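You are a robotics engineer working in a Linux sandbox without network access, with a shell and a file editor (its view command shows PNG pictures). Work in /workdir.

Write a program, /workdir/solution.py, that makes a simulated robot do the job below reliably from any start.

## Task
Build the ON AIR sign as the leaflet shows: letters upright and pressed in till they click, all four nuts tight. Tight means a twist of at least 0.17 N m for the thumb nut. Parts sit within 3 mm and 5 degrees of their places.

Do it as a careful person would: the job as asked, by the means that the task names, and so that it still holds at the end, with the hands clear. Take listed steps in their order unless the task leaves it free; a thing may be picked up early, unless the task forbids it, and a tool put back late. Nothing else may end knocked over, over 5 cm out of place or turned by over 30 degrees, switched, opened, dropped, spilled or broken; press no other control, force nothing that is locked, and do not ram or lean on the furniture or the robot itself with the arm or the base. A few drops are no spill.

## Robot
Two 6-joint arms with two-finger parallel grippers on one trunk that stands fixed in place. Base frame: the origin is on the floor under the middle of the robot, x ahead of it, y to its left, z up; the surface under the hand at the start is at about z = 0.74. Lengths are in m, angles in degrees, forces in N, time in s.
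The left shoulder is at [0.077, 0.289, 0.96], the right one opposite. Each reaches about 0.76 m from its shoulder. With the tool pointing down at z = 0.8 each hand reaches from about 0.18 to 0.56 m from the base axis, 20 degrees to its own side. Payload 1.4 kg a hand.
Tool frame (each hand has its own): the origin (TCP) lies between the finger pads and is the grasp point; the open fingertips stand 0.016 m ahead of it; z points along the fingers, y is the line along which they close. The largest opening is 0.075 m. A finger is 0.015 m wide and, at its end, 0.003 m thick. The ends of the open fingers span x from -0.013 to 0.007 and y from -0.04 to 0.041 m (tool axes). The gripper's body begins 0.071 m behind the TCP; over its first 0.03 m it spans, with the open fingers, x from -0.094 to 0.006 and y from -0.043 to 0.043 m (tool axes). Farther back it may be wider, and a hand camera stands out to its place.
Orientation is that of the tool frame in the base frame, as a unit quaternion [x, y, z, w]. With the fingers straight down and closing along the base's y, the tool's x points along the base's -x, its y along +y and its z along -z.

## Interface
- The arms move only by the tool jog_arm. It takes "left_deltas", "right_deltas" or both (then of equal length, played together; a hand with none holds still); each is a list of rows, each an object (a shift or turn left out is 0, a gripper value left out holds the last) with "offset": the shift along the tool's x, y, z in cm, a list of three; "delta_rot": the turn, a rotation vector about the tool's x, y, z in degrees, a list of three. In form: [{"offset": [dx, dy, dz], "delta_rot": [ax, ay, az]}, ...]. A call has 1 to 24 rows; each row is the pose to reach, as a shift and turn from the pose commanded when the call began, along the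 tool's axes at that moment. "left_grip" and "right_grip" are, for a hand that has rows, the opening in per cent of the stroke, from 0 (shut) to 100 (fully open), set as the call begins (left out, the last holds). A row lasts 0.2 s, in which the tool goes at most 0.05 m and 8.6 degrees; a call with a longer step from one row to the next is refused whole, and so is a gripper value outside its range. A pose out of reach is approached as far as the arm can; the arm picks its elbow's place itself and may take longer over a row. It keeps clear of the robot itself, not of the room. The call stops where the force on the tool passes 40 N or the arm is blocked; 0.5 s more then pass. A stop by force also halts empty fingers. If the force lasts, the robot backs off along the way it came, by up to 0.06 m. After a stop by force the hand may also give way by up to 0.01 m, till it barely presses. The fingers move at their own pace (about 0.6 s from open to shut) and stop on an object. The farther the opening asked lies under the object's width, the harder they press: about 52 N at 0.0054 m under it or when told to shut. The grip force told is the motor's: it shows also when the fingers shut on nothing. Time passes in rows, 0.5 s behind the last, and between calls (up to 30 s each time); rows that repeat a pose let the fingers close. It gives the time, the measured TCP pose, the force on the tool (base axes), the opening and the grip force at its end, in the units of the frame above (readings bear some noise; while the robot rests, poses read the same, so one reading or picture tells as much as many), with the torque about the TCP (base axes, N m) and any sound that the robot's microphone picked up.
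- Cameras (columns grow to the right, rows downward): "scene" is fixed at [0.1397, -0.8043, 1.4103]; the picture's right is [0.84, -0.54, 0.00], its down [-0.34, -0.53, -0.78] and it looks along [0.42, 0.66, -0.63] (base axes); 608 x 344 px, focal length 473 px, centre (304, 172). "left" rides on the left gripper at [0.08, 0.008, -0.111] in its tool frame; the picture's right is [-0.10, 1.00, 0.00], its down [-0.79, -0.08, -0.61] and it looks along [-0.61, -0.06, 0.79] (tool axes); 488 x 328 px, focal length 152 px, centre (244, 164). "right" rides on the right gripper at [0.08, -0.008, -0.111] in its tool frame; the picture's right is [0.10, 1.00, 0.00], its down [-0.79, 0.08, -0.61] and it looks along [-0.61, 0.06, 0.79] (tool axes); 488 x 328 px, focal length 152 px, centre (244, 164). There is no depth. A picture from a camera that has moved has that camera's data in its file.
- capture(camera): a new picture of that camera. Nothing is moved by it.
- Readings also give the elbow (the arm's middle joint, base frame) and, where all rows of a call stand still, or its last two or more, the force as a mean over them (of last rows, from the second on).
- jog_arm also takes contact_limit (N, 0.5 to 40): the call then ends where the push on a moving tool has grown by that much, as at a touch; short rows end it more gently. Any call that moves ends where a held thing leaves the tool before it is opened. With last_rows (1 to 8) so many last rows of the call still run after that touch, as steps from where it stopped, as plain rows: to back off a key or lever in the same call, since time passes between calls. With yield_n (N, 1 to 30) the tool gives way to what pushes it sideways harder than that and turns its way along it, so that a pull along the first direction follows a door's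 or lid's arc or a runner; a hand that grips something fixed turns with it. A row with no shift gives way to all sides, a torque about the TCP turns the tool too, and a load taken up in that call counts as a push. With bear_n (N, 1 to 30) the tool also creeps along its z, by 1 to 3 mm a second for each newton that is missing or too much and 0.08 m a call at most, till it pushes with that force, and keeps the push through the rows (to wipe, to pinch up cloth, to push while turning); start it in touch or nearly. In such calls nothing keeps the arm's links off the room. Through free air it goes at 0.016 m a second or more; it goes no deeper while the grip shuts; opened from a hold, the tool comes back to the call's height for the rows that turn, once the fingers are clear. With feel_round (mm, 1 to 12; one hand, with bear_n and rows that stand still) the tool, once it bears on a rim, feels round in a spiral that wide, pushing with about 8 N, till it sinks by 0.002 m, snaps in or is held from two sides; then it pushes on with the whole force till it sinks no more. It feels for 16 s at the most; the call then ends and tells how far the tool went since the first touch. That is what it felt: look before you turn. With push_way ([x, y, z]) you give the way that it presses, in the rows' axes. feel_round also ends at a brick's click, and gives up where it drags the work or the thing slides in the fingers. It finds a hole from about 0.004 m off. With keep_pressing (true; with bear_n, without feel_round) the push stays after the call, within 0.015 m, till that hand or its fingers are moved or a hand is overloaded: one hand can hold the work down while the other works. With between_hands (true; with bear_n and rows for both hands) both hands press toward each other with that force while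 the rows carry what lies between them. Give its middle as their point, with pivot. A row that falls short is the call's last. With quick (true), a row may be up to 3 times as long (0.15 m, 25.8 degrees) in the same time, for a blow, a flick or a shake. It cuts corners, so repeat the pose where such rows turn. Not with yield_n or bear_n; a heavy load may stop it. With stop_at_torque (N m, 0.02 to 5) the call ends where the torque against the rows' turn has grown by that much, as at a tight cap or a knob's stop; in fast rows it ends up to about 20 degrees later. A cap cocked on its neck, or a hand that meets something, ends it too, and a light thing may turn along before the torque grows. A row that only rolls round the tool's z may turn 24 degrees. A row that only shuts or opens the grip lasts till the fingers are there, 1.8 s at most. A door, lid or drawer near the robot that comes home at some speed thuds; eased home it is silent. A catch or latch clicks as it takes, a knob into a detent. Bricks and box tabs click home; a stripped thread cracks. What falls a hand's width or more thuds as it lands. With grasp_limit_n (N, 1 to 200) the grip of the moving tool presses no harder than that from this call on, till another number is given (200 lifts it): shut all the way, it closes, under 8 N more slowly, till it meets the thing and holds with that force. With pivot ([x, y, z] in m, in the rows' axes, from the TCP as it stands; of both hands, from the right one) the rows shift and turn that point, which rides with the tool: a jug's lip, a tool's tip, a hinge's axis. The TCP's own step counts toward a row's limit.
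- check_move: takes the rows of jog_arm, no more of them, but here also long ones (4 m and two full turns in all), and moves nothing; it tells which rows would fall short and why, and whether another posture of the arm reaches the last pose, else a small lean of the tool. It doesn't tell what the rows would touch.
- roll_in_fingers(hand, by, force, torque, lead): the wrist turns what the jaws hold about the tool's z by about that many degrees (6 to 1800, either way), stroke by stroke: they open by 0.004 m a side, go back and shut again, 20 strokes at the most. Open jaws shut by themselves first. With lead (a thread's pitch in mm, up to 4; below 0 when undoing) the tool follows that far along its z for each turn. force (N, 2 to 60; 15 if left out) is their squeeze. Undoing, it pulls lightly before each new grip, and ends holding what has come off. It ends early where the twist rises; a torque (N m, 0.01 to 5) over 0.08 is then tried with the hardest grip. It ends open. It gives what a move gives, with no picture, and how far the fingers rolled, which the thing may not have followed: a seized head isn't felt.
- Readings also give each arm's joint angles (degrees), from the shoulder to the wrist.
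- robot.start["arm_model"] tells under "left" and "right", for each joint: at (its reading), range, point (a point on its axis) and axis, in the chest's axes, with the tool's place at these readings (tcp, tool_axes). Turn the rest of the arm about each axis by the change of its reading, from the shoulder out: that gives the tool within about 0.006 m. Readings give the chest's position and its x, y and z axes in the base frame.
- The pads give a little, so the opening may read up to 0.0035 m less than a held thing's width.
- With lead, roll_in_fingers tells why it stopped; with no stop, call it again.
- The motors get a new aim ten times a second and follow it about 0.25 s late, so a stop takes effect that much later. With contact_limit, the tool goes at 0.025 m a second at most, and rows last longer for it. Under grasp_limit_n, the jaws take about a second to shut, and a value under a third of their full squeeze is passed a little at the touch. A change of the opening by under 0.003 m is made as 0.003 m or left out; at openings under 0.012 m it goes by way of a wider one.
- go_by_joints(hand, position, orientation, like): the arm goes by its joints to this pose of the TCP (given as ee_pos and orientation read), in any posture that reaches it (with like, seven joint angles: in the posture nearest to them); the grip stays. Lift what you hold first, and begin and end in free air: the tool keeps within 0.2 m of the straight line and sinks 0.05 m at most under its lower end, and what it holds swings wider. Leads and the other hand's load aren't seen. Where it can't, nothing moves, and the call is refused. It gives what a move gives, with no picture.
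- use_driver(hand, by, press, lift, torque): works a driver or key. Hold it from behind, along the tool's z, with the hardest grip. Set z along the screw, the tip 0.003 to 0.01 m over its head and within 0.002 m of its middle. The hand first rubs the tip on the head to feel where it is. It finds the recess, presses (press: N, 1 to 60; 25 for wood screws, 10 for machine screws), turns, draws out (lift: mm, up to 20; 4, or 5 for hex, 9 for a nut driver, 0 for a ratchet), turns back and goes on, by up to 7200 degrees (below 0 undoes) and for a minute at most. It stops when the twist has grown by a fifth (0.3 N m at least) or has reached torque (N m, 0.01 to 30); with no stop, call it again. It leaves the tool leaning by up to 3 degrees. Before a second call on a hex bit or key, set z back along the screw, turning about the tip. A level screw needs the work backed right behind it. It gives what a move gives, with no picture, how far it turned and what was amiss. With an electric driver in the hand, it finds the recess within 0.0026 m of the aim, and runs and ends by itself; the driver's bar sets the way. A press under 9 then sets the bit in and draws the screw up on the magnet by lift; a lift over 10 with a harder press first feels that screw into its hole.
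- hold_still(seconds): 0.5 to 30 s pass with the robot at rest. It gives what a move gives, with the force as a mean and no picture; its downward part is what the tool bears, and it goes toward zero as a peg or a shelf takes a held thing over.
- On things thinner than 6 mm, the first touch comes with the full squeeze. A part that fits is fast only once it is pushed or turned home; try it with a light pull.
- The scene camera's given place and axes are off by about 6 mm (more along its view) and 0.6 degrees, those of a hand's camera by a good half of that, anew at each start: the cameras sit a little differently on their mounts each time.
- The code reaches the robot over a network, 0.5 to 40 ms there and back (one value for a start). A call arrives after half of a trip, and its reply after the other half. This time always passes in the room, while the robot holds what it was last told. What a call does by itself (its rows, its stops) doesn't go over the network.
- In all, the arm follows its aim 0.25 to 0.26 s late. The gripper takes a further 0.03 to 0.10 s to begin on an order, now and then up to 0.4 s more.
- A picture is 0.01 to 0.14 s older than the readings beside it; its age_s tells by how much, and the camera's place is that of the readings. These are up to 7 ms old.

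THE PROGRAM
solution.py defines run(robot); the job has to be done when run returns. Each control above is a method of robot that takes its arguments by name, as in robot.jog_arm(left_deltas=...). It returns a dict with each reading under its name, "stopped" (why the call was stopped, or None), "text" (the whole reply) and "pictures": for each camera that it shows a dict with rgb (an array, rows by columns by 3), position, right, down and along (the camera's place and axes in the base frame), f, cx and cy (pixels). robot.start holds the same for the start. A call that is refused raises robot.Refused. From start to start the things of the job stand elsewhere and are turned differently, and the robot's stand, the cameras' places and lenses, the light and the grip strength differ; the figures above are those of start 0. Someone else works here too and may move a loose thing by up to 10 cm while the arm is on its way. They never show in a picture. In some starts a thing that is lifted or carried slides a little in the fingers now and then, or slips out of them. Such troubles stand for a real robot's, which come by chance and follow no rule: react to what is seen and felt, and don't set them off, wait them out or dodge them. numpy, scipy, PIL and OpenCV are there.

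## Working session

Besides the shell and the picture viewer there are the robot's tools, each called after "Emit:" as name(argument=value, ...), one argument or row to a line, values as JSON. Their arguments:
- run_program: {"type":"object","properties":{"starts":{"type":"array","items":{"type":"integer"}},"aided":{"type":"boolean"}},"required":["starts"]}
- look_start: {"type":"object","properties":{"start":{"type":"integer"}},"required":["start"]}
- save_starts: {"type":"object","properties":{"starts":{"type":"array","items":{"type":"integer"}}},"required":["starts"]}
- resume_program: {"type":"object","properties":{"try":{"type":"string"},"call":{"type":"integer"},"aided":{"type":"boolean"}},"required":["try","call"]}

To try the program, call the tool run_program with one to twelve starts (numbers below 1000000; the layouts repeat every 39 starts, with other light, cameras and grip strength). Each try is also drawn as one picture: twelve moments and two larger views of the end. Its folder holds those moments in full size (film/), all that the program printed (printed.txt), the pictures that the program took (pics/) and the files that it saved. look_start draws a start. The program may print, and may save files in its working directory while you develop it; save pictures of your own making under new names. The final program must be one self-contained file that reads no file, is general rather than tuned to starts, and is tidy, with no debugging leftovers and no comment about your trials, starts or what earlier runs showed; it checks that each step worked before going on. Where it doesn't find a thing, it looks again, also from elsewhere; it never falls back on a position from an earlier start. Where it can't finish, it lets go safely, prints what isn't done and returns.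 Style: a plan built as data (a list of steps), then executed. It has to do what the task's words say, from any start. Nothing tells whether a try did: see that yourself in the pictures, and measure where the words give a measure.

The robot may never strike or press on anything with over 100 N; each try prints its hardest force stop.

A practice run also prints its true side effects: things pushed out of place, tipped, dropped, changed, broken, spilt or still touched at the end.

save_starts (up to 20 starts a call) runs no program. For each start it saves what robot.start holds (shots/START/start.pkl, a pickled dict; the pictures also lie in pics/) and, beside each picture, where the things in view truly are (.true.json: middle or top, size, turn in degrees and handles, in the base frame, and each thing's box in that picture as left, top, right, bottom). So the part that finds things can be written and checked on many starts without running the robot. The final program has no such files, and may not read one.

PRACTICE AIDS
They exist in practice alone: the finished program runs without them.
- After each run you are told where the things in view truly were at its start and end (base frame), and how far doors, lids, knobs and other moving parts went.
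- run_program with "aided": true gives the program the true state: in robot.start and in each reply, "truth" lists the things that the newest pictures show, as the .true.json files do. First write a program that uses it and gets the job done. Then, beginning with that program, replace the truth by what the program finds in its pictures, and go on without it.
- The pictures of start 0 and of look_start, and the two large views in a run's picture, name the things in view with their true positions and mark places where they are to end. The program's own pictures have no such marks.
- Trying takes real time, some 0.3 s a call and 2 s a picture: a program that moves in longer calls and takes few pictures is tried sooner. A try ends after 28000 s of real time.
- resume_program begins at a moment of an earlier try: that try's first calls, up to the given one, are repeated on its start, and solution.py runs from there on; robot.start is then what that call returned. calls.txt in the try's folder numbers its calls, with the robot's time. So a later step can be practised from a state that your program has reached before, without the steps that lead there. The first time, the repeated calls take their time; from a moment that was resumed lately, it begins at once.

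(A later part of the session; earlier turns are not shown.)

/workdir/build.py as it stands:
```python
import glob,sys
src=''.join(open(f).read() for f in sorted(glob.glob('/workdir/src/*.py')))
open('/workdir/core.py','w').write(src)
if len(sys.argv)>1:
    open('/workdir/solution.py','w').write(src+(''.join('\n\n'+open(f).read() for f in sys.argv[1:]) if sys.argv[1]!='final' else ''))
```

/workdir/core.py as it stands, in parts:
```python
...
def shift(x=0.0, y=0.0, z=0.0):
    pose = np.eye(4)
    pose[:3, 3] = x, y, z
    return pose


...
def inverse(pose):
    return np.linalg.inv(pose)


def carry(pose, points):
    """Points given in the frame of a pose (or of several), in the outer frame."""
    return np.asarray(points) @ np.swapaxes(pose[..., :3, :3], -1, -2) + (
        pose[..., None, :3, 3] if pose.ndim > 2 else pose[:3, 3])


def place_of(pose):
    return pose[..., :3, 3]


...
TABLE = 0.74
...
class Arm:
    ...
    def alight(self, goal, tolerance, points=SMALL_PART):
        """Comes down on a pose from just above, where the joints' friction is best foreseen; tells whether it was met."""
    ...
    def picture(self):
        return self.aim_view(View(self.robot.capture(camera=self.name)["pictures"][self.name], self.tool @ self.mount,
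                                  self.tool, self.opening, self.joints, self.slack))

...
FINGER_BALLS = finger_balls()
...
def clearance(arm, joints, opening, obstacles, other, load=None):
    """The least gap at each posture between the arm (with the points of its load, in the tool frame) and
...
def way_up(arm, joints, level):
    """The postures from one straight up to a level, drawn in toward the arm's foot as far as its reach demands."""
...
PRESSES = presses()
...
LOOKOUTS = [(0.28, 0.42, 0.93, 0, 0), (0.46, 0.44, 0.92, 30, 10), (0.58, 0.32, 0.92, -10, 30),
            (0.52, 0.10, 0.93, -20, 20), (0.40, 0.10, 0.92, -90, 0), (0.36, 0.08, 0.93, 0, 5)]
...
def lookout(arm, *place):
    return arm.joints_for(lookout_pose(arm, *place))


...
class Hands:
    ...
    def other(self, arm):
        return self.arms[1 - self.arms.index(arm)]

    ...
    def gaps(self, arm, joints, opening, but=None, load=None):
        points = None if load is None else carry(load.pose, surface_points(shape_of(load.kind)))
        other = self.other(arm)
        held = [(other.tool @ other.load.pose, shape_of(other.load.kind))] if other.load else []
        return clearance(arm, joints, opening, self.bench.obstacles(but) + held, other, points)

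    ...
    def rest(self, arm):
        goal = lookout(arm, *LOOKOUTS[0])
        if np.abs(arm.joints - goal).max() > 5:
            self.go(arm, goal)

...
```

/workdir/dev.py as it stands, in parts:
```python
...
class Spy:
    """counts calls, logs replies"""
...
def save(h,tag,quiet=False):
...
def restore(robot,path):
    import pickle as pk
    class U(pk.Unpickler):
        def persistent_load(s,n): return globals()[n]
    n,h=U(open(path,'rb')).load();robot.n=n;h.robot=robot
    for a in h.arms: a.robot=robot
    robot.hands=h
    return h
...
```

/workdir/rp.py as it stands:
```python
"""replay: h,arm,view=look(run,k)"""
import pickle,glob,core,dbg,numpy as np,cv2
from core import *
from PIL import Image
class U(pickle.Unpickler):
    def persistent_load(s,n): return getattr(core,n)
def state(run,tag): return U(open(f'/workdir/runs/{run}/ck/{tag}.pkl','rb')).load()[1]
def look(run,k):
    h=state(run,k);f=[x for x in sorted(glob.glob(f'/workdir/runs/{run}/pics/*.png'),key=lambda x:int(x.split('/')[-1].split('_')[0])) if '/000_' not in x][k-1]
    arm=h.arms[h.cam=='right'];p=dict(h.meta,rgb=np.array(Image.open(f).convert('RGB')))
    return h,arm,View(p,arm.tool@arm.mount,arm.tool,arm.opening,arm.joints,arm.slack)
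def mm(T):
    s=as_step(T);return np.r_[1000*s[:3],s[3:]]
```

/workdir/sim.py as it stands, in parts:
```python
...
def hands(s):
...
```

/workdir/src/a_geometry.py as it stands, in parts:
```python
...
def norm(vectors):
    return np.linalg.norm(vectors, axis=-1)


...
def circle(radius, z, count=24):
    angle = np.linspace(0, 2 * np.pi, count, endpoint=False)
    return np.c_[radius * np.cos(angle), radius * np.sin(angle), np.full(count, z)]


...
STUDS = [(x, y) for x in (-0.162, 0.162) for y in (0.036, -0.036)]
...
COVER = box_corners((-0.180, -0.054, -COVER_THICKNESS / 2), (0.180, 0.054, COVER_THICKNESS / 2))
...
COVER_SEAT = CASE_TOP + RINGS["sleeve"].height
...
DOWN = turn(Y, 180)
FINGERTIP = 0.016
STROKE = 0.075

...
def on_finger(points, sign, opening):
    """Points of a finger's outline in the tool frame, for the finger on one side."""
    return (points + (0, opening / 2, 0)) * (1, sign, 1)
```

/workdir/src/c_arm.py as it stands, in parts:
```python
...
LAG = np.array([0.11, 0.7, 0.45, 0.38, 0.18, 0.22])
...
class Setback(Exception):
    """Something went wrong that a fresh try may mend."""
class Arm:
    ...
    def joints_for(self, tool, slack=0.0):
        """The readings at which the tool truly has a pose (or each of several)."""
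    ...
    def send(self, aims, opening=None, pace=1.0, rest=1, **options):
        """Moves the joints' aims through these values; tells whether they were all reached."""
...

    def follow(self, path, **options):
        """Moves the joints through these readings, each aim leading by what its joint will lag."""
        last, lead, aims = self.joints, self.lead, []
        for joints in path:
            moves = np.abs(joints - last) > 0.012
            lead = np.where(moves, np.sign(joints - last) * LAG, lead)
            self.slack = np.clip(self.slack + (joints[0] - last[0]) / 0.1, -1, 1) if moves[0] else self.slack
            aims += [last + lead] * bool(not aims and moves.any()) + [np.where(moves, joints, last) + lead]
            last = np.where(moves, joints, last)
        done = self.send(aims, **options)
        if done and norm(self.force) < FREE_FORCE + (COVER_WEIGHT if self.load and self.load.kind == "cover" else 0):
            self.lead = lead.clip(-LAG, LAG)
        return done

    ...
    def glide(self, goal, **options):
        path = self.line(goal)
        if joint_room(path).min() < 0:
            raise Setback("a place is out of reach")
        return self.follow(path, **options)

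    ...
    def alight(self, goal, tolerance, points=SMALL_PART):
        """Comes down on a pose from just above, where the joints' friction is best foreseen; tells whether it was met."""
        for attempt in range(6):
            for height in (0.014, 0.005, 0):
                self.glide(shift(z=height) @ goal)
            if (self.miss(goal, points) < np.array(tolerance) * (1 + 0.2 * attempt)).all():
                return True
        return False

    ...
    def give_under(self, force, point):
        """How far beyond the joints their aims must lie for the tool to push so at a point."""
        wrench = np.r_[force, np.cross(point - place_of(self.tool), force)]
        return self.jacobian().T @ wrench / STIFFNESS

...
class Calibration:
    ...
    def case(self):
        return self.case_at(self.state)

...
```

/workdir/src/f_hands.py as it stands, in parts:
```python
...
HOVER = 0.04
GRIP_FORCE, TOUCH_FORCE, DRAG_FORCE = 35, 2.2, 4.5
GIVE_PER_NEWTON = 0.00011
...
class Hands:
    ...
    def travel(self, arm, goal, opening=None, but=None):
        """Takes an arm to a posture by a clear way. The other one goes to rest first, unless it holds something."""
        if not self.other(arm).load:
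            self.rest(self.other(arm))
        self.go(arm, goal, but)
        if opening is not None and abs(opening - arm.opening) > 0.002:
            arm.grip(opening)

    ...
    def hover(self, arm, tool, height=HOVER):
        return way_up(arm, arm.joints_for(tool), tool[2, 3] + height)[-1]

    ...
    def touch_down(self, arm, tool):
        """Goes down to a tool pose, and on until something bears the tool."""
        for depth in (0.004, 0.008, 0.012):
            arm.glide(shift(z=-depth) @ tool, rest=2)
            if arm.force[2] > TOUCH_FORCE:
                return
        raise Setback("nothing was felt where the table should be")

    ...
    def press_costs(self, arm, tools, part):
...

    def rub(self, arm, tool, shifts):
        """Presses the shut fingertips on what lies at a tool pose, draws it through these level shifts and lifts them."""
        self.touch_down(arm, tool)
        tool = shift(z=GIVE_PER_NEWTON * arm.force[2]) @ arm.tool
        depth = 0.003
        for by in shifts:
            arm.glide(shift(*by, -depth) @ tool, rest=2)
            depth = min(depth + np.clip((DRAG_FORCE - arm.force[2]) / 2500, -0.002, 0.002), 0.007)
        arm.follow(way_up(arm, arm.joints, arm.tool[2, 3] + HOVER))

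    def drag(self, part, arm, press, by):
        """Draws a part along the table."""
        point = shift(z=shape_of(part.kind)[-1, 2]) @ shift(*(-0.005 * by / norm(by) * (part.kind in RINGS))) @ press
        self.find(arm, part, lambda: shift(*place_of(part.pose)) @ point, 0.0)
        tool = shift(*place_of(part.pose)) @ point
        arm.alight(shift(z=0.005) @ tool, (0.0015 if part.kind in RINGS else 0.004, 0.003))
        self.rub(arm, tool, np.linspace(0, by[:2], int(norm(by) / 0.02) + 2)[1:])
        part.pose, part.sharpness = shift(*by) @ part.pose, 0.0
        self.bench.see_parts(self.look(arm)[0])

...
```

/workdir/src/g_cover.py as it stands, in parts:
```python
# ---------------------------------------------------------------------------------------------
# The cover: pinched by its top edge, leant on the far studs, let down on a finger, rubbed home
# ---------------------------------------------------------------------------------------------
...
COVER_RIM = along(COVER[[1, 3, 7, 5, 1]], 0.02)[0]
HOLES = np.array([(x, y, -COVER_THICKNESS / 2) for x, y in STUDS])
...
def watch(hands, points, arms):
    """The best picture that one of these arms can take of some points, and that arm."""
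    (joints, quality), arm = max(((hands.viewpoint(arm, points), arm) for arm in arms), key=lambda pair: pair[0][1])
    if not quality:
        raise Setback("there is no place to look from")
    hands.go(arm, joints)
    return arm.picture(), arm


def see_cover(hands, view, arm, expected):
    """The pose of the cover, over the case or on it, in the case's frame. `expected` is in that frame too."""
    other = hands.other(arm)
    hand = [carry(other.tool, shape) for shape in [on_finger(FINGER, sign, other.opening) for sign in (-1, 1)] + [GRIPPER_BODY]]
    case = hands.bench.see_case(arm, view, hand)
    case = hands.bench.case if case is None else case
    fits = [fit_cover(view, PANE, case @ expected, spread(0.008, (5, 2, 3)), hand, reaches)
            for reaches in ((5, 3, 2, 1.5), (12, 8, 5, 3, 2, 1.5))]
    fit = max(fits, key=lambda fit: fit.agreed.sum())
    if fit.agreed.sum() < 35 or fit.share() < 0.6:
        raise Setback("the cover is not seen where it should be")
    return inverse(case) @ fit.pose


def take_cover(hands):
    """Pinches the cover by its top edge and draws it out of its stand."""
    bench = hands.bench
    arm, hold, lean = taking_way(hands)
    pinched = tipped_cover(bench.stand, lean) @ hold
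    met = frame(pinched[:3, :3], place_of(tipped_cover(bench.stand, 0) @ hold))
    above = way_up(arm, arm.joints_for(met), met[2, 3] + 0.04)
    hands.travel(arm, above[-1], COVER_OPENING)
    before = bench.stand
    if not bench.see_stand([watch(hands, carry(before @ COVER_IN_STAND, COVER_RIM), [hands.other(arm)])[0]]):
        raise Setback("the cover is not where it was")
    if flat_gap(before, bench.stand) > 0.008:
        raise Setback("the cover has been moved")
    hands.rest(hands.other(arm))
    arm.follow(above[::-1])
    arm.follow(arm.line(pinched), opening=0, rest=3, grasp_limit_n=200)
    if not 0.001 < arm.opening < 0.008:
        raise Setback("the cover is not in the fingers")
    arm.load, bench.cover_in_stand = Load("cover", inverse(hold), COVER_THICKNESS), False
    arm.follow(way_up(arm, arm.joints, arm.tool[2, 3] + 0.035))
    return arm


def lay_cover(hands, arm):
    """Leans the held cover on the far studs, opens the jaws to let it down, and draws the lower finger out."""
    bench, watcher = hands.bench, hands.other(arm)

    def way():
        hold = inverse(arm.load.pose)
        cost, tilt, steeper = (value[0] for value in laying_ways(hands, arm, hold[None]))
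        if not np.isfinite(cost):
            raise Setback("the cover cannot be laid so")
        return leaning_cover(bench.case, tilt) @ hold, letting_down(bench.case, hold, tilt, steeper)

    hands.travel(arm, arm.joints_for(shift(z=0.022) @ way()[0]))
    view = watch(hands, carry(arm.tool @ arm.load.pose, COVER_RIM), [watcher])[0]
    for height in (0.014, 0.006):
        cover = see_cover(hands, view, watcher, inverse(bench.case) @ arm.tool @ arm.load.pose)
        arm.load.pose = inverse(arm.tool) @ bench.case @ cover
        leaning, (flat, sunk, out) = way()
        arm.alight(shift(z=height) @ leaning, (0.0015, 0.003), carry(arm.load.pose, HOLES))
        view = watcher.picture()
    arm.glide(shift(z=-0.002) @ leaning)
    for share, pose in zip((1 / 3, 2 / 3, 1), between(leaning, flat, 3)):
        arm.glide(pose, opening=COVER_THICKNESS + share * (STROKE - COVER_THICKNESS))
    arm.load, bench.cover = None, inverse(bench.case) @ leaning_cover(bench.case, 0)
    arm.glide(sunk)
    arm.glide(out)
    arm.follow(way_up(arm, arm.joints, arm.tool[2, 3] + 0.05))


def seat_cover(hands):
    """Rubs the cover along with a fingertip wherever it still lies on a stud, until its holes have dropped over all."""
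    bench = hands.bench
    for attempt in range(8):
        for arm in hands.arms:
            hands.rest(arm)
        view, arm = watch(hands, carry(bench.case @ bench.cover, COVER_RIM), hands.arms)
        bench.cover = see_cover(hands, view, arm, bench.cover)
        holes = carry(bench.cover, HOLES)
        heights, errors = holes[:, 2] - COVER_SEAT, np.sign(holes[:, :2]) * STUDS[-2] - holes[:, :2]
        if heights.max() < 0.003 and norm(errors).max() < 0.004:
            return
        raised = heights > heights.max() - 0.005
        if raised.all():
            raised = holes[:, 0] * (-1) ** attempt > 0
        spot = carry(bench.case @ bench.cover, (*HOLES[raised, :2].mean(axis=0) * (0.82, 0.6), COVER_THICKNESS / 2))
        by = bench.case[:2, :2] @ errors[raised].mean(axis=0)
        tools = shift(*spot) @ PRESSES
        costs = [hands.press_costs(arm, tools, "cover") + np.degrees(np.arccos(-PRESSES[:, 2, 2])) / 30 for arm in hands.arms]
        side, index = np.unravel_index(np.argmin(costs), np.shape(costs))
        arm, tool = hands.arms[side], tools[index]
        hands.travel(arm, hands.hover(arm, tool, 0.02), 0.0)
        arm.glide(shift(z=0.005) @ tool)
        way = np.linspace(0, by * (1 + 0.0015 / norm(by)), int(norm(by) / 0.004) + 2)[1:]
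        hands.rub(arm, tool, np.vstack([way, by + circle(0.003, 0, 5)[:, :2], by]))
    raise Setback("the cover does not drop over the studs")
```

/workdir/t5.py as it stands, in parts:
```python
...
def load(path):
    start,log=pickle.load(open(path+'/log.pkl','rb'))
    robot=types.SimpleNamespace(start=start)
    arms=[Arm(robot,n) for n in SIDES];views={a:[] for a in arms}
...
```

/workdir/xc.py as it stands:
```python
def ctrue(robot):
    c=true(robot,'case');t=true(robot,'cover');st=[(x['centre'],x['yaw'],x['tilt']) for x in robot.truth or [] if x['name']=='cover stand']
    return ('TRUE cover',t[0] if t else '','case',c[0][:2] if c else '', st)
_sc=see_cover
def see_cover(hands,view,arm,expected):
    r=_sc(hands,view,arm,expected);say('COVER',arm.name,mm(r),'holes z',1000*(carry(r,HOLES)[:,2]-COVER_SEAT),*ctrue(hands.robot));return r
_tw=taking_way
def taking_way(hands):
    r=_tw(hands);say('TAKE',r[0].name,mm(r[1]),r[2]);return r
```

```bash
cd /workdir; cat > z4.py <<'E'
from rp import *
h=state('037_start4','laid');arm=h.arms[0];goal=lookout(arm,*LOOKOUTS[0])
print(arm.joints,goal,h.arms[1].joints,place_of(h.arms[1].tool))
for level in TABLE + np.array([0.11, 0.16, 0.19, 0.22]):
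    up, down = way_up(arm, arm.joints, level), way_up(arm, goal, level)[::-1]
    across = np.linspace(up[-1], down[0], 16)
    path = np.vstack([up, across, down])
    print(level,len(up),1000*h.gaps(arm,path,arm.opening).round(3))
    ob=h.bench.obstacles
    print('  no obst',1000*clearance(arm,path,arm.opening,[],h.arms[1]).round(3))
E
python3 z4.py
```

```text
[ 65.06  12.1  139.64 -12.18 131.58 -45.07] [-24.32   3.59 112.31  62.97  90.88 -27.09] [ 45.89  35.73  65.26  66.29 100.1   43.14] [0.38 0.01 0.94]
0.85 1 [ -5.  -5. -32. -40. -21. -10.  -0.  20.  20.  20.  20.  20.  20.  20.  20.  20.  20.  20.]
  no obst [ -5.  -5. -32. -40. -21. -10.  -0.  20.  20.  20.  20.  20.  20.  20.  20.  20.  20.  20.]
0.9 4 [ -5.  -9. -12. -13. -13. -42. -48. -22.  -7.   4.  20.  20.  20.  20.  20.  20.  20.  20.  20.  20.  20.]
  no obst [ -5.  -9. -12. -13. -13. -42. -48. -22.  -7.   4.  20.  20.  20.  20.  20.  20.  20.  20.  20.  20.  20.]
0.9299999999999999 7 [ -5.  -9. -12. -13. -13. -16. -22. -22. -32. -34. -13.   4.  15.  20.  20.  20.  20.  20.  20.  20.  20.  20.  20.  20.]
  no obst [ -5.  -9. -12. -13. -13. -16. -22. -22. -32. -34. -13.   4.  15.  20.  20.  20.  20.  20.  20.  20.  20.  20.  20.  20.]
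0.96 9 [ -5.  -9. -12. -14. -13. -20. -26. -31. -32. -32. -35. -15.   7.  14.  14.  20.  20.  20.  20.  20.  20.  20.  20.  20.  20.  20.  20.  20.  20.]
  no obst [ -5.  -9. -12. -14. -13. -20. -26. -31. -32. -32. -35. -15.   7.  14.  14.  20.  20.  20.  20.  20.  20.  20.  20.  20.  20.  20.  20.  20.  20.]
```

```bash
cd /workdir; cat > ed.py <<'E'
def sub(f,a,b,n=1):
    f='/workdir/src/'+f if '/' not in f else f
    s=open(f).read();assert a in s,(f,a);assert n==0 or s.count(a)==1,(f,a,s.count(a));open(f,'w').write(s.replace(a,b))
E
python3 - <<'E'
from ed import sub
sub('g_cover.py','''    view = watch(hands, carry(arm.tool @ arm.load.pose, COVER_RIM), [watcher])[0]
    for height in (0.014, 0.006):
        cover = see_cover(hands, view, watcher, inverse(bench.case) @ arm.tool @ arm.load.pose)
        arm.load.pose = inverse(arm.tool) @ bench.case @ cover
        leaning, (flat, sunk, out) = way()
        arm.alight(shift(z=height) @ leaning, (0.0015, 0.003), carry(arm.load.pose, HOLES))
        view = watcher.picture()
''','''    watch(hands, carry(arm.tool @ arm.load.pose, COVER_RIM), [watcher])
    for height, tolerance in ((0.012, 0.004), (0.005, 0.0015)):
        cover = see_cover(hands, watcher, inverse(bench.case) @ arm.tool @ arm.load.pose)
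        arm.load.pose = inverse(arm.tool) @ bench.case @ cover
        leaning, (flat, sunk, out) = way()
        arm.alight(shift(z=height) @ leaning, (tolerance, 0.004), carry(arm.load.pose, HOLES))
    hands.rest(watcher)
''')
sub('g_cover.py','''    """The best picture that one of these arms can take of some points, and that arm."""''','''    """Sends that one of these arms to look at some points which will see them best, and returns it."""''')
sub('g_cover.py','''    return arm.picture(), arm
''','''    return arm
''')
sub('g_cover.py','def see_cover(hands, view, arm, expected):','def see_cover(hands, arm, expected):')
sub('g_cover.py','''    other = hands.other(arm)
    hand =''','''    view, other = arm.picture(), hands.other(arm)
    hand =''')
sub('g_cover.py','[hands.other(arm)])[0]]):','[hands.other(arm)]).picture()]):')
sub('g_cover.py','''        view, arm = watch(hands, carry(bench.case @ bench.cover, COVER_RIM), hands.arms)
        bench.cover = see_cover(hands, view, arm, bench.cover)
''','''        bench.cover = see_cover(hands, watch(hands, carry(bench.case @ bench.cover, COVER_RIM), hands.arms), bench.cover)
''')
sub('/workdir/xc.py','''def see_cover(hands,view,arm,expected):
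    r=_sc(hands,view,arm,expected)''','''def see_cover(hands,arm,expected):
    r=_sc(hands,arm,expected)''')
E
cat > x7.py <<'E'
def run(robot):
    robot=Spy(robot);h=restore(robot,'/workdir/runs/037_start4/ck/laid.pkl');h.rest(h.arms[1])
    seat_cover(h);save(h,'seated')
E
python3 build.py dev.py xc.py x7.py
```

```text
(no output)
```

Emit:
resume_program(
  try="037_start4",
  call=394,
  aided=true,
)

```text
start 4: the program crashed; ended at 776 s after 128 calls; force stops 0; side effects: none; picture: runs/038_start4/film.png
truly, at the start (base frame, m): sign case middle [0.37, 0.048, 0.768], turned -90.0 degrees; spacer sleeve middle [0.57, -0.164, 0.75], turned -127.0 degrees; spacer sleeve middle [0.24, -0.082, 0.75], turned -135.0 degrees; spacer sleeve middle [0.554, -0.11, 0.75], turned 138.0 degrees; spacer sleeve middle [0.489, -0.334, 0.75], turned -36.0 degrees; clear cover middle [0.481, 0.023, 0.802], turned -88.0 degrees; red letter tile middle [0.284, 0.444, 0.749], turned 63.0 degrees; orange letter tile middle [0.226, 0.134, 0.749], turned -59.0 degrees; yellow letter tile middle [0.584, 0.132, 0.749], turned 50.0 degrees; green letter tile middle [0.401, 0.443, 0.749], turned -87.0 degrees; blue letter tile middle [0.274, 0.284, 0.749], turned 135.0 degrees; thumb nut middle [0.466, -0.208, 0.747], turned -131.0 degrees; thumb nut middle [0.609, -0.118, 0.747], turned -109.0 degrees; thumb nut middle [0.302, -0.238, 0.747], turned 102.0 degrees; thumb nut middle [0.388, -0.248, 0.747], turned 20.0 degrees; cover stand middle [0.481, 0.023, 0.752], turned -88.0 degrees
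truly, at the end (base frame, m): sign case middle [0.37, 0.048, 0.768], turned -90.0 degrees; spacer sleeve middle [0.406, -0.114, 0.771], turned 61.0 degrees; spacer sleeve middle [0.335, -0.115, 0.771], turned -102.0 degrees; clear cover middle [0.372, 0.045, 0.799], turned -90.0 degrees; red letter tile middle [0.369, 0.164, 0.766], turned 91.0 degrees; orange letter tile middle [0.369, 0.112, 0.766], turned -89.0 degrees; yellow letter tile middle [0.37, 0.036, 0.766], turned -89.0 degrees; green letter tile middle [0.37, -0.016, 0.766], turned 90.0 degrees; blue letter tile middle [0.371, -0.068, 0.766], turned -89.0 degrees; thumb nut middle [0.466, -0.208, 0.747], turned -131.0 degrees; thumb nut middle [0.609, -0.118, 0.747], turned -109.0 degrees; thumb nut middle [0.302, -0.238, 0.747], turned 102.0 degrees; thumb nut middle [0.388, -0.248, 0.747], turned 20.0 degrees; cover stand middle [0.479, 0.024, 0.752], turned -88.0 degrees
Traceback (most recent call last):
  File "solution.py", line 1890, in run
    seat_cover(h);save(h,'seated')
    ~~~~~~~~~~^^^
  File "solution.py", line 1772, in seat_cover
    raise Setback("the cover does not drop over the studs")
<run_path>.Setback: the cover does not drop over the studs
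```

```bash
cd /workdir; cut -c1-250 runs/038_start4/log.txt | grep -v capture | head -70; cat runs/038_start4/printed.txt | tail -3
```

```text
  #395 559.1 jog_ r n=17  [ 275.  -426.9  927.4] F [1.41, -0.81, 0.6] w 0.023 
  #396 563.4 jog_ l n=19  [275.6 422.6 929.2] F [-0.51, -0.1, -0.73] w 0.0748 
  #397 567.4 jog_ r n=17  [369.3  20.8 945.8] F [-2.15, -2.14, -1.04] w 0.023 
COVER right [ 8.27 10.81 59.98 -0.61 -0.03  1.56] holes z [15.03 15.8  15.17 15.94] TRUE cover ([0.38, 0.04, 0.799], -88.0, 180, [0.797, 0.802]) case ([0.37, 0.048, 0.768], -90.0) [([0.479, 0.024, 0.752], -88.0, 0)]
  #399 569.9 jog_ r n=8  [388.9 -87.5 838.7] F [-0.39, 0.11, 0.14] w 0.023 
  #400 570.8 jog_ r n=1 {'grasp_limit_n': 200, 'right_grip': 0.0} [388.4 -87.8 837.4] F [-0.27, -0.48, 0.44] w 0.0 
  #401 572.1 jog_ r n=4  [386.  -86.3 824.2] F [-0.1, 0.1, -0.4] w 0.0 
  #402 573.5 jog_ r n=4  [385.7 -85.5 819.2] F [1.52, 0.8, 5.99] w 0.0 
TOUCH_DOWN rise 63.4 (1.8s)
  #403 574.8 jog_ r n=4  [385.6 -85.2 820. ] F [2.59, 0.59, 1.86] w 0.0 
  #404 576.1 jog_ r n=4  [382.8 -82.2 819.8] F [3.22, 0.17, 2.45] w 0.0 
  #405 577.4 jog_ r n=4  [382.3 -81.7 819.2] F [3.08, -0.43, 7.08] w 0.0 
  #406 578.7 jog_ r n=4  [379.  -81.1 819.3] F [3.74, -0.31, 7.15] w 0.0 
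  #407 580.0 jog_ r n=4  [368.9 -78.  819.9] F [1.8, 0.36, 1.69] w 0.0 
  #408 581.3 jog_ r n=4  [370.  -78.9 819.1] F [-1.62, -1.91, 3.92] w 0.0 
  #409 582.6 jog_ r n=4  [369.2 -77.8 818.8] F [0.26, -1.1, 6.3] w 0.0 
  #410 583.9 jog_ r n=4  [369.  -77.7 819.4] F [0.88, -0.96, 2.64] w 0.0 
  #411 585.2 jog_ r n=4  [368.9 -77.8 818.8] F [2.07, -0.6, 8.73] w 0.0 
  #412 586.5 jog_ r n=4  [369.7 -78.4 819. ] F [-1.99, -2.33, 5.05] w 0.0 
  #413 587.8 jog_ r n=4  [369.2 -77.9 818.8] F [0.04, -1.34, 7.05] w 0.0 
  #414 589.5 jog_ r n=6  [367.9 -77.  849.4] F [-0.3, 0.2, -0.7] w 0.0 
  #415 592.8 jog_ r n=14  [ 272.4 -422.4  926.9] F [1.0, -0.53, 0.0] w 0.0 
  #416 596.8 jog_ r n=17  [380.   16.9 942.1] F [-2.28, -2.33, -1.12] w 0.0 
COVER right [ 4.06  3.02 60.17 -0.3  -0.32 -0.63] holes z [14.56 14.93 16.4  16.77] TRUE cover ([0.373, 0.044, 0.799], -90.0, 180, [0.797, 0.802]) case ([0.37, 0.048, 0.768], -90.0) [([0.479, 0.024, 0.752], -88.0, 0)]
  #418 601.0 jog_ r n=17  [ 275.9 -426.5  927.1] F [1.66, -0.58, 0.36] w 0.0 
  #419 603.7 jog_ l n=11  [376.  171.  836.3] F [-1.98, 0.58, 0.16] w 0.0748 
  #420 604.8 jog_ l n=1 {'grasp_limit_n': 200, 'left_grip': 0.0} [377.3 170.7 836.5] F [-1.2, 0.48, 0.02] w 0.0 
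  #421 606.1 jog_ l n=4  [373.8 173.4 822.5] F [0.0, 0.7, 1.7] w 0.0 
  #422 607.4 jog_ l n=4  [372.6 172.6 817.5] F [-0.39, 0.28, 5.54] w 0.0 
TOUCH_DOWN rise 62.2 (1.5s)
  #423 608.8 jog_ l n=4  [372.9 174.4 818.2] F [2.03, -1.28, 1.18] w 0.0 
  #424 610.0 jog_ l n=4  [372.6 174.7 818. ] F [1.98, -1.87, 3.94] w 0.0 
  #425 611.4 jog_ l n=4  [372.5 174.6 817.4] F [-1.57, -0.68, 3.02] w 0.0 
  #426 612.6 jog_ l n=4  [372.7 175.5 817.6] F [1.88, -2.73, 4.97] w 0.0 
  #427 614.0 jog_ l n=4  [371.5 175.1 817.2] F [2.11, -1.51, 7.97] w 0.0 
  #428 615.3 jog_ l n=4  [371.2 173.5 817.6] F [-0.27, -0.01, 4.96] w 0.0 
  #429 616.6 jog_ l n=4  [371.9 172.9 817.2] F [-0.41, -0.43, 4.91] w 0.0 
  #430 617.9 jog_ l n=4  [372.4 174.8 817.4] F [1.75, -1.97, 4.03] w 0.0 
  #431 619.6 jog_ l n=6  [368.5 178.4 852.9] F [0.1, -0.2, -1.1] w 0.0 
  #432 622.3 jog_ l n=11  [277.7 423.9 930.7] F [1.46, 1.01, -0.24] w 0.0 
  #433 626.2 jog_ r n=17  [366.9  21.8 946.8] F [-2.09, -2.16, -1.09] w 0.0 
COVER right [ 4.02  3.06 60.05 -0.43 -0.27 -0.65] holes z [14.52 15.05 16.04 16.57] TRUE cover ([0.373, 0.044, 0.799], -90.0, 180, [0.797, 0.802]) case ([0.37, 0.048, 0.768], -90.0) [([0.479, 0.024, 0.752], -88.0, 0)]
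  #435 628.8 jog_ r n=8  [376.2 -81.4 839.3] F [0.08, -0.14, 0.57] w 0.0 
  #436 630.1 jog_ r n=4  [371.3 -83.4 823.4] F [-0.6, -0.9, -0.1] w 0.0 
  #437 631.4 jog_ r n=4  [371.5 -83.3 819.3] F [-0.87, -0.61, 4.5] w 0.0 
TOUCH_DOWN rise 63.4 (1.8s)
  #438 632.7 jog_ r n=4  [373.4 -80.3 819.4] F [-1.18, -1.35, 0.89] w 0.0 
  #439 634.0 jog_ r n=4  [372.8 -79.4 818.9] F [1.74, -0.6, 5.82] w 0.0 
  #440 635.3 jog_ r n=4  [373.6 -79.9 819. ] F [-0.99, -1.3, 3.18] w 0.0 
  #441 636.6 jog_ r n=4  [373.2 -79.5 819. ] F [1.21, -0.64, 5.65] w 0.0 
  #442 637.9 jog_ r n=4  [371.3 -78.1 820.1] F [2.79, 0.53, 1.7] w 0.0 
  #443 639.2 jog_ r n=4  [370.8 -78.6 819. ] F [1.69, 0.38, 6.81] w 0.0 
  #444 640.5 jog_ r n=4  [372.  -80.2 819.2] F [0.47, -0.24, 3.57] w 0.0 
  #445 641.8 jog_ r n=4  [370.9 -78.5 818.8] F [-0.13, -1.52, 5.53] w 0.0 
  #446 643.5 jog_ r n=6  [367.6 -80.3 852.6] F [-0.1, -0.5, -0.4] w 0.0 
  #447 646.8 jog_ r n=14  [ 271.4 -422.   926.5] F [0.92, -0.61, 0.01] w 0.0 
  #448 650.8 jog_ r n=17  [371.7  20.1 944.4] F [-0.89, -0.57, -0.57] w 0.0 
COVER right [ 3.84  2.51 60.35 -0.25 -0.22 -0.76] holes z [15.06 15.37 16.33 16.65] TRUE cover ([0.372, 0.044, 0.799], -90.0, 180, [0.797, 0.802]) case ([0.37, 0.048, 0.768], -90.0) [([0.479, 0.024, 0.752], -88.0, 0)]
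  #450 655.0 jog_ r n=17  [ 273.9 -425.3  926.1] F [1.53, -0.6, 0.53] w 0.0 
  #451 657.7 jog_ l n=11  [376.2 171.1 840.4] F [-2.12, 0.42, -0.16] w 0.0 
  #452 659.0 jog_ l n=4  [373.3 172.6 822.7] F [0.8, 0.4, 1.1] w 0.0 
  #453 660.3 jog_ l n=4  [374.8 172.2 817.4] F [0.18, 0.34, 5.21] w 0.0 
TOUCH_DOWN rise 62.0 (1.8s)
  #454 661.6 jog_ l n=4  [375.3 173.6 818.1] F [2.11, -1.19, 2.19] w 0.0 
  #455 662.9 jog_ l n=4  [375.  174.1 817.9] F [2.01, -1.4, 4.17] w 0.0 
  #456 664.2 jog_ l n=4  [375.1 174.4 817.4] F [-1.56, 0.29, 3.41] w 0.0 
  #457 665.5 jog_ l n=4  [375.2 174.8 818.1] F [1.51, -1.83, 3.75] w 0.0 
  #458 666.8 jog_ l n=4  [374.4 174.2 817.4] F [2.63, -1.5, 7.0] w 0.0 
  #459 668.1 jog_ l n=4  [373.5 172.7 817.6] F [1.36, -0.64, 6.77] w 0.0 
  #460 669.4 jog_ l n=4  [374.4 172.3 817.6] F [-1.11, 0.52, 3.08] w 0.0 
  File "solution.py", line 1772, in seat_cover
    raise Setback("the cover does not drop over the studs")
<run_path>.Setback: the cover does not drop over the studs
```

```bash
cd /workdir; python3 - <<'E'
from ed import sub
sub('c_arm.py','''    def follow(self, path, **options):
        """Moves the joints through these readings, each aim leading by what its joint will lag."""
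        last, lead, aims = self.joints, self.lead, []
''','''    def follow(self, path, push=None, **options):
        """Moves the joints through these readings, each aim leading by what its joint will lag, and by what
        it gives when the fingertips are to push with a force."""
        last, lead, aims = self.joints, self.lead if push is None else self.lead.clip(-LAG, LAG), []
''')
sub('c_arm.py','''        done = self.send(aims, **options)
''','''        if push is not None:
            return self.send(aims + self.give_under(push, carry(self.tool, TIP)), **options)
        done = self.send(aims, **options)
''')
sub('a_geometry.py','FINGERTIP = 0.016\n','TIP = np.array([0, 0, 0.016])\n')
s=open('src/f_hands.py').read()
a=s.index('    def rub(');b=s.index('    def drag(')
s=s[:a]+'''    def rub(self, arm, tool, shifts, tolerance):
        """Presses the shut fingertips on what lies at a tool pose and draws it through these level shifts,
        pulling as hard as that takes, or until it drops from under them."""
        self.touch_down(arm, tool)
        start, moved, pull = arm.tool, np.zeros(3), 1.5
        for by in shifts:
            for _ in range(6):
                left = by - moved[:2]
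                if norm(left) < tolerance or moved[2] < -0.005:
                    break
                way = left / norm(left)
                arm.glide(shift(*by, moved[2]) @ start, push=np.r_[pull * way, -DRAG_FORCE], rest=2)
                moved = carry(arm.tool, TIP) - carry(start, TIP)
                pull = np.clip(pull + 250 * (by - moved[:2]) @ way, 0, DRAG_FORCE)
        arm.glide(arm.tool, push=np.zeros(3))
        arm.follow(way_up(arm, arm.joints, start[2, 3] + HOVER))

'''+s[b:]
s=s.replace('''int(norm(by) / 0.02) + 2)[1:])''','''int(norm(by) / 0.02) + 2)[1:], 0.006)''')
open('src/f_hands.py','w').write(s)
sub('g_cover.py','''circle(0.003, 0, 5)[:, :2], by]))''','''circle(0.003, 0, 5)[:, :2], by]), 0.0012)''')
E
grep -n FINGERTIP src/*.py; sed -i 's/for attempt in range(8):/for attempt in range(4):/' src/g_cover.py; python3 build.py dev.py xc.py x7.py
```

```text
(no output)
```

Emit:
resume_program(
  try="037_start4",
  call=394,
  aided=true,
)

```text
start 4: the program crashed; ended at 771 s after 143 calls; force stops 0; side effects: none; picture: runs/039_start4/film.png
truly, at the start (base frame, m): sign case middle [0.37, 0.048, 0.768], turned -90.0 degrees; spacer sleeve middle [0.57, -0.164, 0.75], turned -127.0 degrees; spacer sleeve middle [0.24, -0.082, 0.75], turned -135.0 degrees; spacer sleeve middle [0.554, -0.11, 0.75], turned 138.0 degrees; spacer sleeve middle [0.489, -0.334, 0.75], turned -36.0 degrees; clear cover middle [0.481, 0.023, 0.802], turned -88.0 degrees; red letter tile middle [0.284, 0.444, 0.749], turned 63.0 degrees; orange letter tile middle [0.226, 0.134, 0.749], turned -59.0 degrees; yellow letter tile middle [0.584, 0.132, 0.749], turned 50.0 degrees; green letter tile middle [0.401, 0.443, 0.749],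 turned -87.0 degrees; blue letter tile middle [0.274, 0.284, 0.749], turned 135.0 degrees; thumb nut middle [0.466, -0.208, 0.747], turned -131.0 degrees; thumb nut middle [0.609, -0.118, 0.747], turned -109.0 degrees; thumb nut middle [0.302, -0.238, 0.747], turned 102.0 degrees; thumb nut middle [0.388, -0.248, 0.747], turned 20.0 degrees; cover stand middle [0.481, 0.023, 0.752], turned -88.0 degrees
truly, at the end (base frame, m): sign case middle [0.37, 0.048, 0.768], turned -90.0 degrees; spacer sleeve middle [0.406, -0.114, 0.771], turned 61.0 degrees; spacer sleeve middle [0.335, -0.115, 0.771], turned -102.0 degrees; clear cover middle [0.383, 0.042, 0.799], turned -90.0 degrees; red letter tile middle [0.369, 0.164, 0.766], turned 91.0 degrees; orange letter tile middle [0.369, 0.112, 0.766], turned -89.0 degrees; yellow letter tile middle [0.37, 0.036, 0.766], turned -89.0 degrees; green letter tile middle [0.37, -0.016, 0.766], turned 90.0 degrees; blue letter tile middle [0.371, -0.068, 0.766], turned -89.0 degrees; thumb nut middle [0.466, -0.208, 0.747], turned -131.0 degrees; thumb nut middle [0.609, -0.118, 0.747], turned -109.0 degrees; thumb nut middle [0.302, -0.238, 0.747], turned 102.0 degrees; thumb nut middle [0.388, -0.248, 0.747], turned 20.0 degrees; cover stand middle [0.479, 0.024, 0.752], turned -88.0 degrees
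Traceback (most recent call last):
  File "solution.py", line 1900, in run
    seat_cover(h);save(h,'seated')
    ~~~~~~~~~~^^^
  File "solution.py", line 1782, in seat_cover
    raise Setback("the cover does not drop over the studs")
<run_path>.Setback: the cover does not drop over the studs
```

```bash
cd /workdir; cut -c1-250 runs/039_start4/log.txt | grep -v capture | head -70; cat runs/039_start4/printed.txt | tail -3
```

```text
  #395 559.1 jog_ r n=17  [ 275.  -426.9  927.4] F [1.41, -0.81, 0.6] w 0.023 
  #396 563.4 jog_ l n=19  [275.6 422.6 929.2] F [-0.51, -0.1, -0.73] w 0.0748 
  #397 567.4 jog_ r n=17  [369.3  20.8 945.8] F [-2.15, -2.14, -1.04] w 0.023 
COVER right [ 7.98 10.81 60.02 -0.58 -0.16  1.51] holes z [14.71 15.44 15.6  16.32] TRUE cover ([0.38, 0.04, 0.799], -88.0, 180, [0.797, 0.802]) case ([0.37, 0.048, 0.768], -90.0) [([0.479, 0.024, 0.752], -88.0, 0)]
  #399 569.9 jog_ r n=8  [388.1 -87.3 838.8] F [-0.47, 0.06, 0.09] w 0.023 
  #400 570.8 jog_ r n=1 {'grasp_limit_n': 200, 'right_grip': 0.0} [388.  -87.2 838.8] F [0.32, 0.61, 0.5] w 0.0 
  #401 572.1 jog_ r n=4  [386.8 -85.7 824.8] F [0.4, 0.9, 1.2] w 0.0 
  #402 573.4 jog_ r n=4  [385.6 -85.7 819. ] F [0.95, 0.54, 5.83] w 0.0 
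TOUCH_DOWN rise 63.2 (1.6s)
  #403 574.8 jog_ r n=4  [383.1 -84.  819.5] F [2.62, -0.18, 3.14] w 0.0 
  #404 576.0 jog_ r n=4  [375.8 -83.1 819.4] F [2.69, 0.26, 3.56] w 0.0 
  #405 577.4 jog_ r n=4  [377.5 -83.6 818.9] F [-3.29, -1.93, 4.65] w 0.0 
  #406 578.7 jog_ r n=4  [381.3 -80.5 819.7] F [-0.83, -1.24, 3.18] w 0.0 
  #407 580.0 jog_ r n=4  [379.6 -81.7 819.1] F [1.41, 0.38, 5.04] w 0.0 
  #408 581.3 jog_ r n=4  [378.3 -79.8 819.7] F [3.22, 0.64, 3.8] w 0.0 
  #409 582.6 jog_ r n=4  [373.4 -81.8 818.9] F [0.6, -0.67, 3.67] w 0.0 
  #410 583.9 jog_ r n=4  [376.1 -81.3 819. ] F [-2.24, -1.65, 3.9] w 0.0 
  #411 585.2 jog_ r n=4  [375.3 -80.2 818.8] F [0.45, -2.29, 5.55] w 0.0 
  #412 586.5 jog_ r n=4  [374.7 -80.2 819.5] F [3.7, -0.36, 5.81] w 0.0 
  #413 587.8 jog_ r n=4  [370.9 -78.1 819. ] F [0.4, -2.29, 4.7] w 0.0 
  #414 589.1 jog_ r n=4  [375.4 -80.7 818.9] F [-1.85, -0.55, 4.27] w 0.0 
  #415 590.4 jog_ r n=4  [373.4 -78.8 819.5] F [2.88, 0.44, 4.32] w 0.0 
  #416 591.7 jog_ r n=4  [373.1 -78.9 819.1] F [0.33, -0.87, 4.75] w 0.0 
  #417 593.0 jog_ r n=4  [370.6 -78.2 819.4] F [3.15, 0.46, 4.18] w 0.0 
  #418 594.3 jog_ r n=4  [368.7 -76.9 819.2] F [0.04, -2.19, 4.34] w 0.0 
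  #419 595.6 jog_ r n=4  [374.  -79.4 818.9] F [-2.89, -0.92, 3.85] w 0.0 
  #420 596.9 jog_ r n=4  [371.4 -74.4 818.9] F [0.27, -1.75, 4.77] w 0.0 
  #421 598.2 jog_ r n=4  [365.7 -76.7 819.6] F [3.57, 1.58, 4.88] w 0.0 
  #422 599.5 jog_ r n=4  [367.2 -76.5 818.9] F [-1.49, -1.84, 4.6] w 0.0 
  #423 600.9 jog_ r n=4  [368.2 -79.5 819.1] F [0.23, 1.81, 3.55] w 0.0 
  #424 602.2 jog_ r n=4  [371.3 -81.1 818.8] F [-3.67, -0.15, 4.51] w 0.0 
  #425 603.5 jog_ r n=4  [369.8 -77.7 819. ] F [-1.02, -2.9, 4.71] w 0.0 
  #426 604.4 jog_ r n=2  [370.2 -78.7 819.7] F [-0.4, 0.1, 2.3] w 0.0 
  #427 606.1 jog_ r n=6  [369.9 -80.5 857.7] F [-0.5, -0.4, -0.5] w 0.0 
  #428 609.4 jog_ r n=14  [ 273.5 -422.4  928. ] F [1.21, -1.16, 0.43] w 0.0 
  #429 613.9 jog_ r n=20  [378.4  97.1 902.8] F [-0.72, -0.38, -0.04] w 0.0 
COVER right [ 6.42  3.65 60.06  0.13 -0.12 -0.53] holes z [15.31 15.16 15.97 15.81] TRUE cover ([0.373, 0.041, 0.799], -90.0, 180, [0.797, 0.802]) case ([0.37, 0.048, 0.768], -90.0) [([0.479, 0.024, 0.752], -88.0, 0)]
  #431 618.8 jog_ r n=20  [ 273.3 -424.6  929.2] F [1.18, -0.24, -0.3] w 0.0 
  #432 621.5 jog_ l n=11  [376.4 172.7 837.1] F [-0.93, -0.26, 0.17] w 0.0748 
  #433 622.6 jog_ l n=1 {'grasp_limit_n': 200, 'left_grip': 0.0} [376.5 172.3 837.2] F [-1.18, 0.31, 0.28] w 0.0 
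  #434 623.9 jog_ l n=4  [369.6 173.8 822.2] F [-0.7, 0.2, 0.7] w 0.0 
  #435 625.2 jog_ l n=4  [374.1 172.1 817.9] F [-2.25, 1.02, 1.83] w 0.0 
  #436 626.5 jog_ l n=4  [374.2 172.4 817.3] F [1.01, 1.74, 11.37] w 0.0 
TOUCH_DOWN rise 62.8 (4.3s)
  #437 627.8 jog_ l n=4  [373.9 174.9 817.2] F [1.82, -0.96, 5.81] w 0.0 
  #438 629.1 jog_ l n=4  [372.8 175.1 816.9] F [0.04, -0.41, 6.64] w 0.0 
  #439 630.4 jog_ l n=4  [372.8 176.5 817.1] F [2.73, -2.51, 5.47] w 0.0 
  #440 631.7 jog_ l n=4  [370.5 177.2 816.7] F [1.14, -0.86, 6.34] w 0.0 
  #441 633.0 jog_ l n=4  [369.1 181.  817. ] F [2.43, -2.37, 5.8] w 0.0 
  #442 634.5 jog_ l n=5  [386.  174.3 817.3] F [-2.2, 0.58, 3.85] w 0.0 
  #443 636.0 jog_ l n=5  [381.7 177.8 817.4] F [2.66, -0.81, 4.0] w 0.0 
  #444 637.4 jog_ l n=4  [366.  179.5 817. ] F [0.74, 0.03, 6.17] w 0.0 
  #445 638.7 jog_ l n=4  [369.1 179.5 817. ] F [-2.45, 1.13, 6.82] w 0.0 
  #446 640.0 jog_ l n=4  [379.1 177.8 817.6] F [-1.39, 0.59, 3.34] w 0.0 
  #447 641.3 jog_ l n=4  [377.7 177.2 817.1] F [-0.66, 0.28, 4.82] w 0.0 
  #448 642.6 jog_ l n=4  [370.5 181.  817.3] F [2.09, -1.05, 4.65] w 0.0 
  #449 643.9 jog_ l n=4  [371.4 181.8 816.8] F [-1.33, -1.68, 7.0] w 0.0 
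  #450 645.2 jog_ l n=4  [369.5 182.2 817.2] F [2.94, -1.7, 5.53] w 0.0 
  #451 646.5 jog_ l n=4  [366.2 179.7 817.4] F [3.02, -0.24, 5.14] w 0.0 
  #452 647.8 jog_ l n=4  [368.1 177.9 817.3] F [-0.7, 3.42, 8.08] w 0.0 
  #453 649.1 jog_ l n=4  [366.5 178.  817.3] F [0.88, 2.11, 5.48] w 0.0 
  #454 650.4 jog_ l n=4  [373.4 176.8 817.3] F [-3.15, 2.03, 5.46] w 0.0 
  #455 651.7 jog_ l n=4  [371.8 176.5 817.4] F [1.61, 1.07, 6.62] w 0.0 
  #456 653.0 jog_ l n=4  [363.6 176.5 817.5] F [1.89, 0.06, 3.6] w 0.0 
  #457 654.3 jog_ l n=4  [365.6 177.4 817.1] F [-3.62, 1.42, 7.32] w 0.0 
  #458 655.6 jog_ l n=4  [376.1 174.2 817.1] F [-2.81, 0.78, 6.13] w 0.0 
  #459 657.0 jog_ l n=4  [374.9 174.1 817. ] F [0.49, 0.39, 5.94] w 0.0 
  #460 658.3 jog_ l n=4  [370.9 178.  817.2] F [2.86, -1.51, 4.74] w 0.0 
  #461 659.6 jog_ l n=4  [370.5 178.8 816.7] F [0.61, -1.14, 5.85] w 0.0 
  #462 660.9 jog_ l n=4  [370.3 178.8 816.7] F [1.33, -1.53, 7.21] w 0.0 
  File "solution.py", line 1782, in seat_cover
    raise Setback("the cover does not drop over the studs")
<run_path>.Setback: the cover does not drop over the studs
```

```bash
cd /workdir; python3 - <<'E'
from ed import sub
sub('c_arm.py','''    def follow(self, path, push=None, **options):
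        """Moves the joints through these readings, each aim leading by what its joint will lag, and by what
        it gives when the fingertips are to push with a force."""
        last, lead, aims = self.joints, self.lead if push is None else self.lead.clip(-LAG, LAG), []
''','''    def follow(self, path, **options):
        """Moves the joints through these readings, each aim leading by what its joint will lag."""
        last, lead, aims = self.joints, self.lead, []
''')
sub('c_arm.py','''        if push is not None:
            return self.send(aims + self.give_under(push, carry(self.tool, TIP)), **options)
''','')
sub('a_geometry.py','TIP = np.array([0, 0, 0.016])\n','')
s=open('src/f_hands.py').read()
a=s.index('    def rub(');b=s.index('    def drag(')
s=s[:a]+s[b:]
s=s.replace('''        self.rub(arm, tool, np.linspace(0, by[:2], int(norm(by) / 0.02) + 2)[1:], 0.006)
        part.pose, part.sharpness = shift(*by) @ part.pose, 0.0
''','''        self.touch_down(arm, tool)
        depth = arm.tool[2, 3] - tool[2, 3] + GIVE_PER_NEWTON * arm.force[2] - 0.003
        for share in np.linspace(0, 1, int(norm(by) / 0.02) + 2)[1:]:
            arm.glide(shift(*(share * by[:2]), depth) @ tool, rest=2)
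            depth += np.clip((arm.force[2] - DRAG_FORCE) / 2500, -0.002, 0.002)
        part.pose, part.sharpness = shift(*by) @ part.pose, 0.0
        arm.follow(way_up(arm, arm.joints, arm.tool[2, 3] + HOVER))
''').replace('''        """Draws a part along the table."""''','''        """Presses the shut fingertips on a part and draws it along the table."""''')
open('src/f_hands.py','w').write(s)
s=open('src/g_cover.py').read()
a=s.index('def seat_cover')
s=s[:a]+'''def hole_errors(cover):
    """For a cover's pose in the case's frame, the way from each hole to its seat on a stud."""
    holes = carry(cover, HOLES)
    return np.sign(holes) * (*STUDS[-2], COVER_SEAT) - holes


def nudge_cover(hands, holes, way, beyond):
    """Pushes the cover's edge with the side of the fingertips, one way along an axis of the case, until
    some of its holes have dropped or gone a little beyond their studs."""
    bench, depth = hands.bench, 0.008
    middle = carry(bench.cover, HOLES[holes]).mean(axis=0)
    edge = np.where(way, -way * COVER[-1], 0.9 * middle)
    edge = carry(bench.case @ bench.cover, carry(inverse(bench.cover), edge + middle * (0, 0, 1)) * (1, 1, 0) + (0, 0, COVER[-1, 2]))
    ahead = bench.case[:3, :3] @ way
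    tips = carry(PRESSES, np.vstack([on_finger(FINGER_BALLS[:, :3], sign, 0) for sign in (-1, 1)]))
    tools = PRESSES.copy()
    tools[:, :3, 3] += edge - (0, 0, depth) - np.outer(np.where(tips[..., 2] < depth + 0.002, tips @ ahead, -1).max(axis=1) + 0.009, ahead)
    costs = [hands.press_costs(arm, tools, None) + np.degrees(np.arccos(-PRESSES[:, 2, 2])) / 15 for arm in hands.arms]
    side, index = np.unravel_index(np.argmin(costs), np.shape(costs))
    if not np.isfinite(np.min(costs)):
        raise Setback("the cover's edge cannot be reached")
    arm, tool = hands.arms[side], tools[index]
    hands.travel(arm, hands.hover(arm, tool, 0.02), 0.0)
    arm.glide(tool)
    arm.glide(shift(*(0.004 * ahead)) @ tool)
    per_metre = (arm.joints_for(shift(*(0.01 * ahead)) @ tool) - arm.joints_for(tool)) / 0.01
    for _ in range(16):
        bench.cover = see_cover(hands, arm, bench.cover)
        errors = hole_errors(bench.cover)[holes].mean(axis=0)
        left = errors @ way + beyond
        if left < 0.0004 or errors[2] > -0.005 or place_of(arm.tool - tool) @ ahead > 0.035:
            break
        arm.send([arm.joints + arm.lead + per_metre * np.clip(0.6 * left, 0.001, 0.005)])
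    arm.glide(shift(*(-0.004 * ahead)) @ arm.tool)
    arm.follow(way_up(arm, arm.joints, tool[2, 3] + HOVER))


def seat_cover(hands):
    """Nudges the cover wherever it still lies on a stud, until its holes have dropped over all four."""
    bench = hands.bench
    for attempt in range(14):
        for arm in hands.arms:
            hands.rest(arm)
        bench.cover = see_cover(hands, watch(hands, carry(bench.case @ bench.cover, COVER_RIM), hands.arms), bench.cover)
        errors = hole_errors(bench.cover)
        if np.abs(errors).max() < 0.004:
            return
        raised = errors[:, 2] < errors[:, 2].min() + 0.006
        ends = [raised & (side * HOLES[:, 0] > 0) for side in (-1, 1)]
        choices = [(raised, X)] + [(end, Y) for end in ends if end.any()]
        holes, axis = max(choices, key=lambda choice: abs(errors[choice[0], choice[1]].mean()))
        error = errors[holes, axis].mean()
        nudge_cover(hands, holes, np.sign(error) * np.eye(3)[axis], 0.001 * (abs(error) < 0.001))
    raise Setback("the cover does not drop over the studs")
'''
s=s.replace('let down on a finger, rubbed home','let down on a finger, nudged home')
open('src/g_cover.py','w').write(s)
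E
sed -i 's/for attempt in range(14):/for attempt in range(6):/' src/g_cover.py; python3 build.py dev.py xc.py x7.py; sed -i 's/for attempt in range(6):/for attempt in range(14):/' src/g_cover.py
```

```text
(no output)
```

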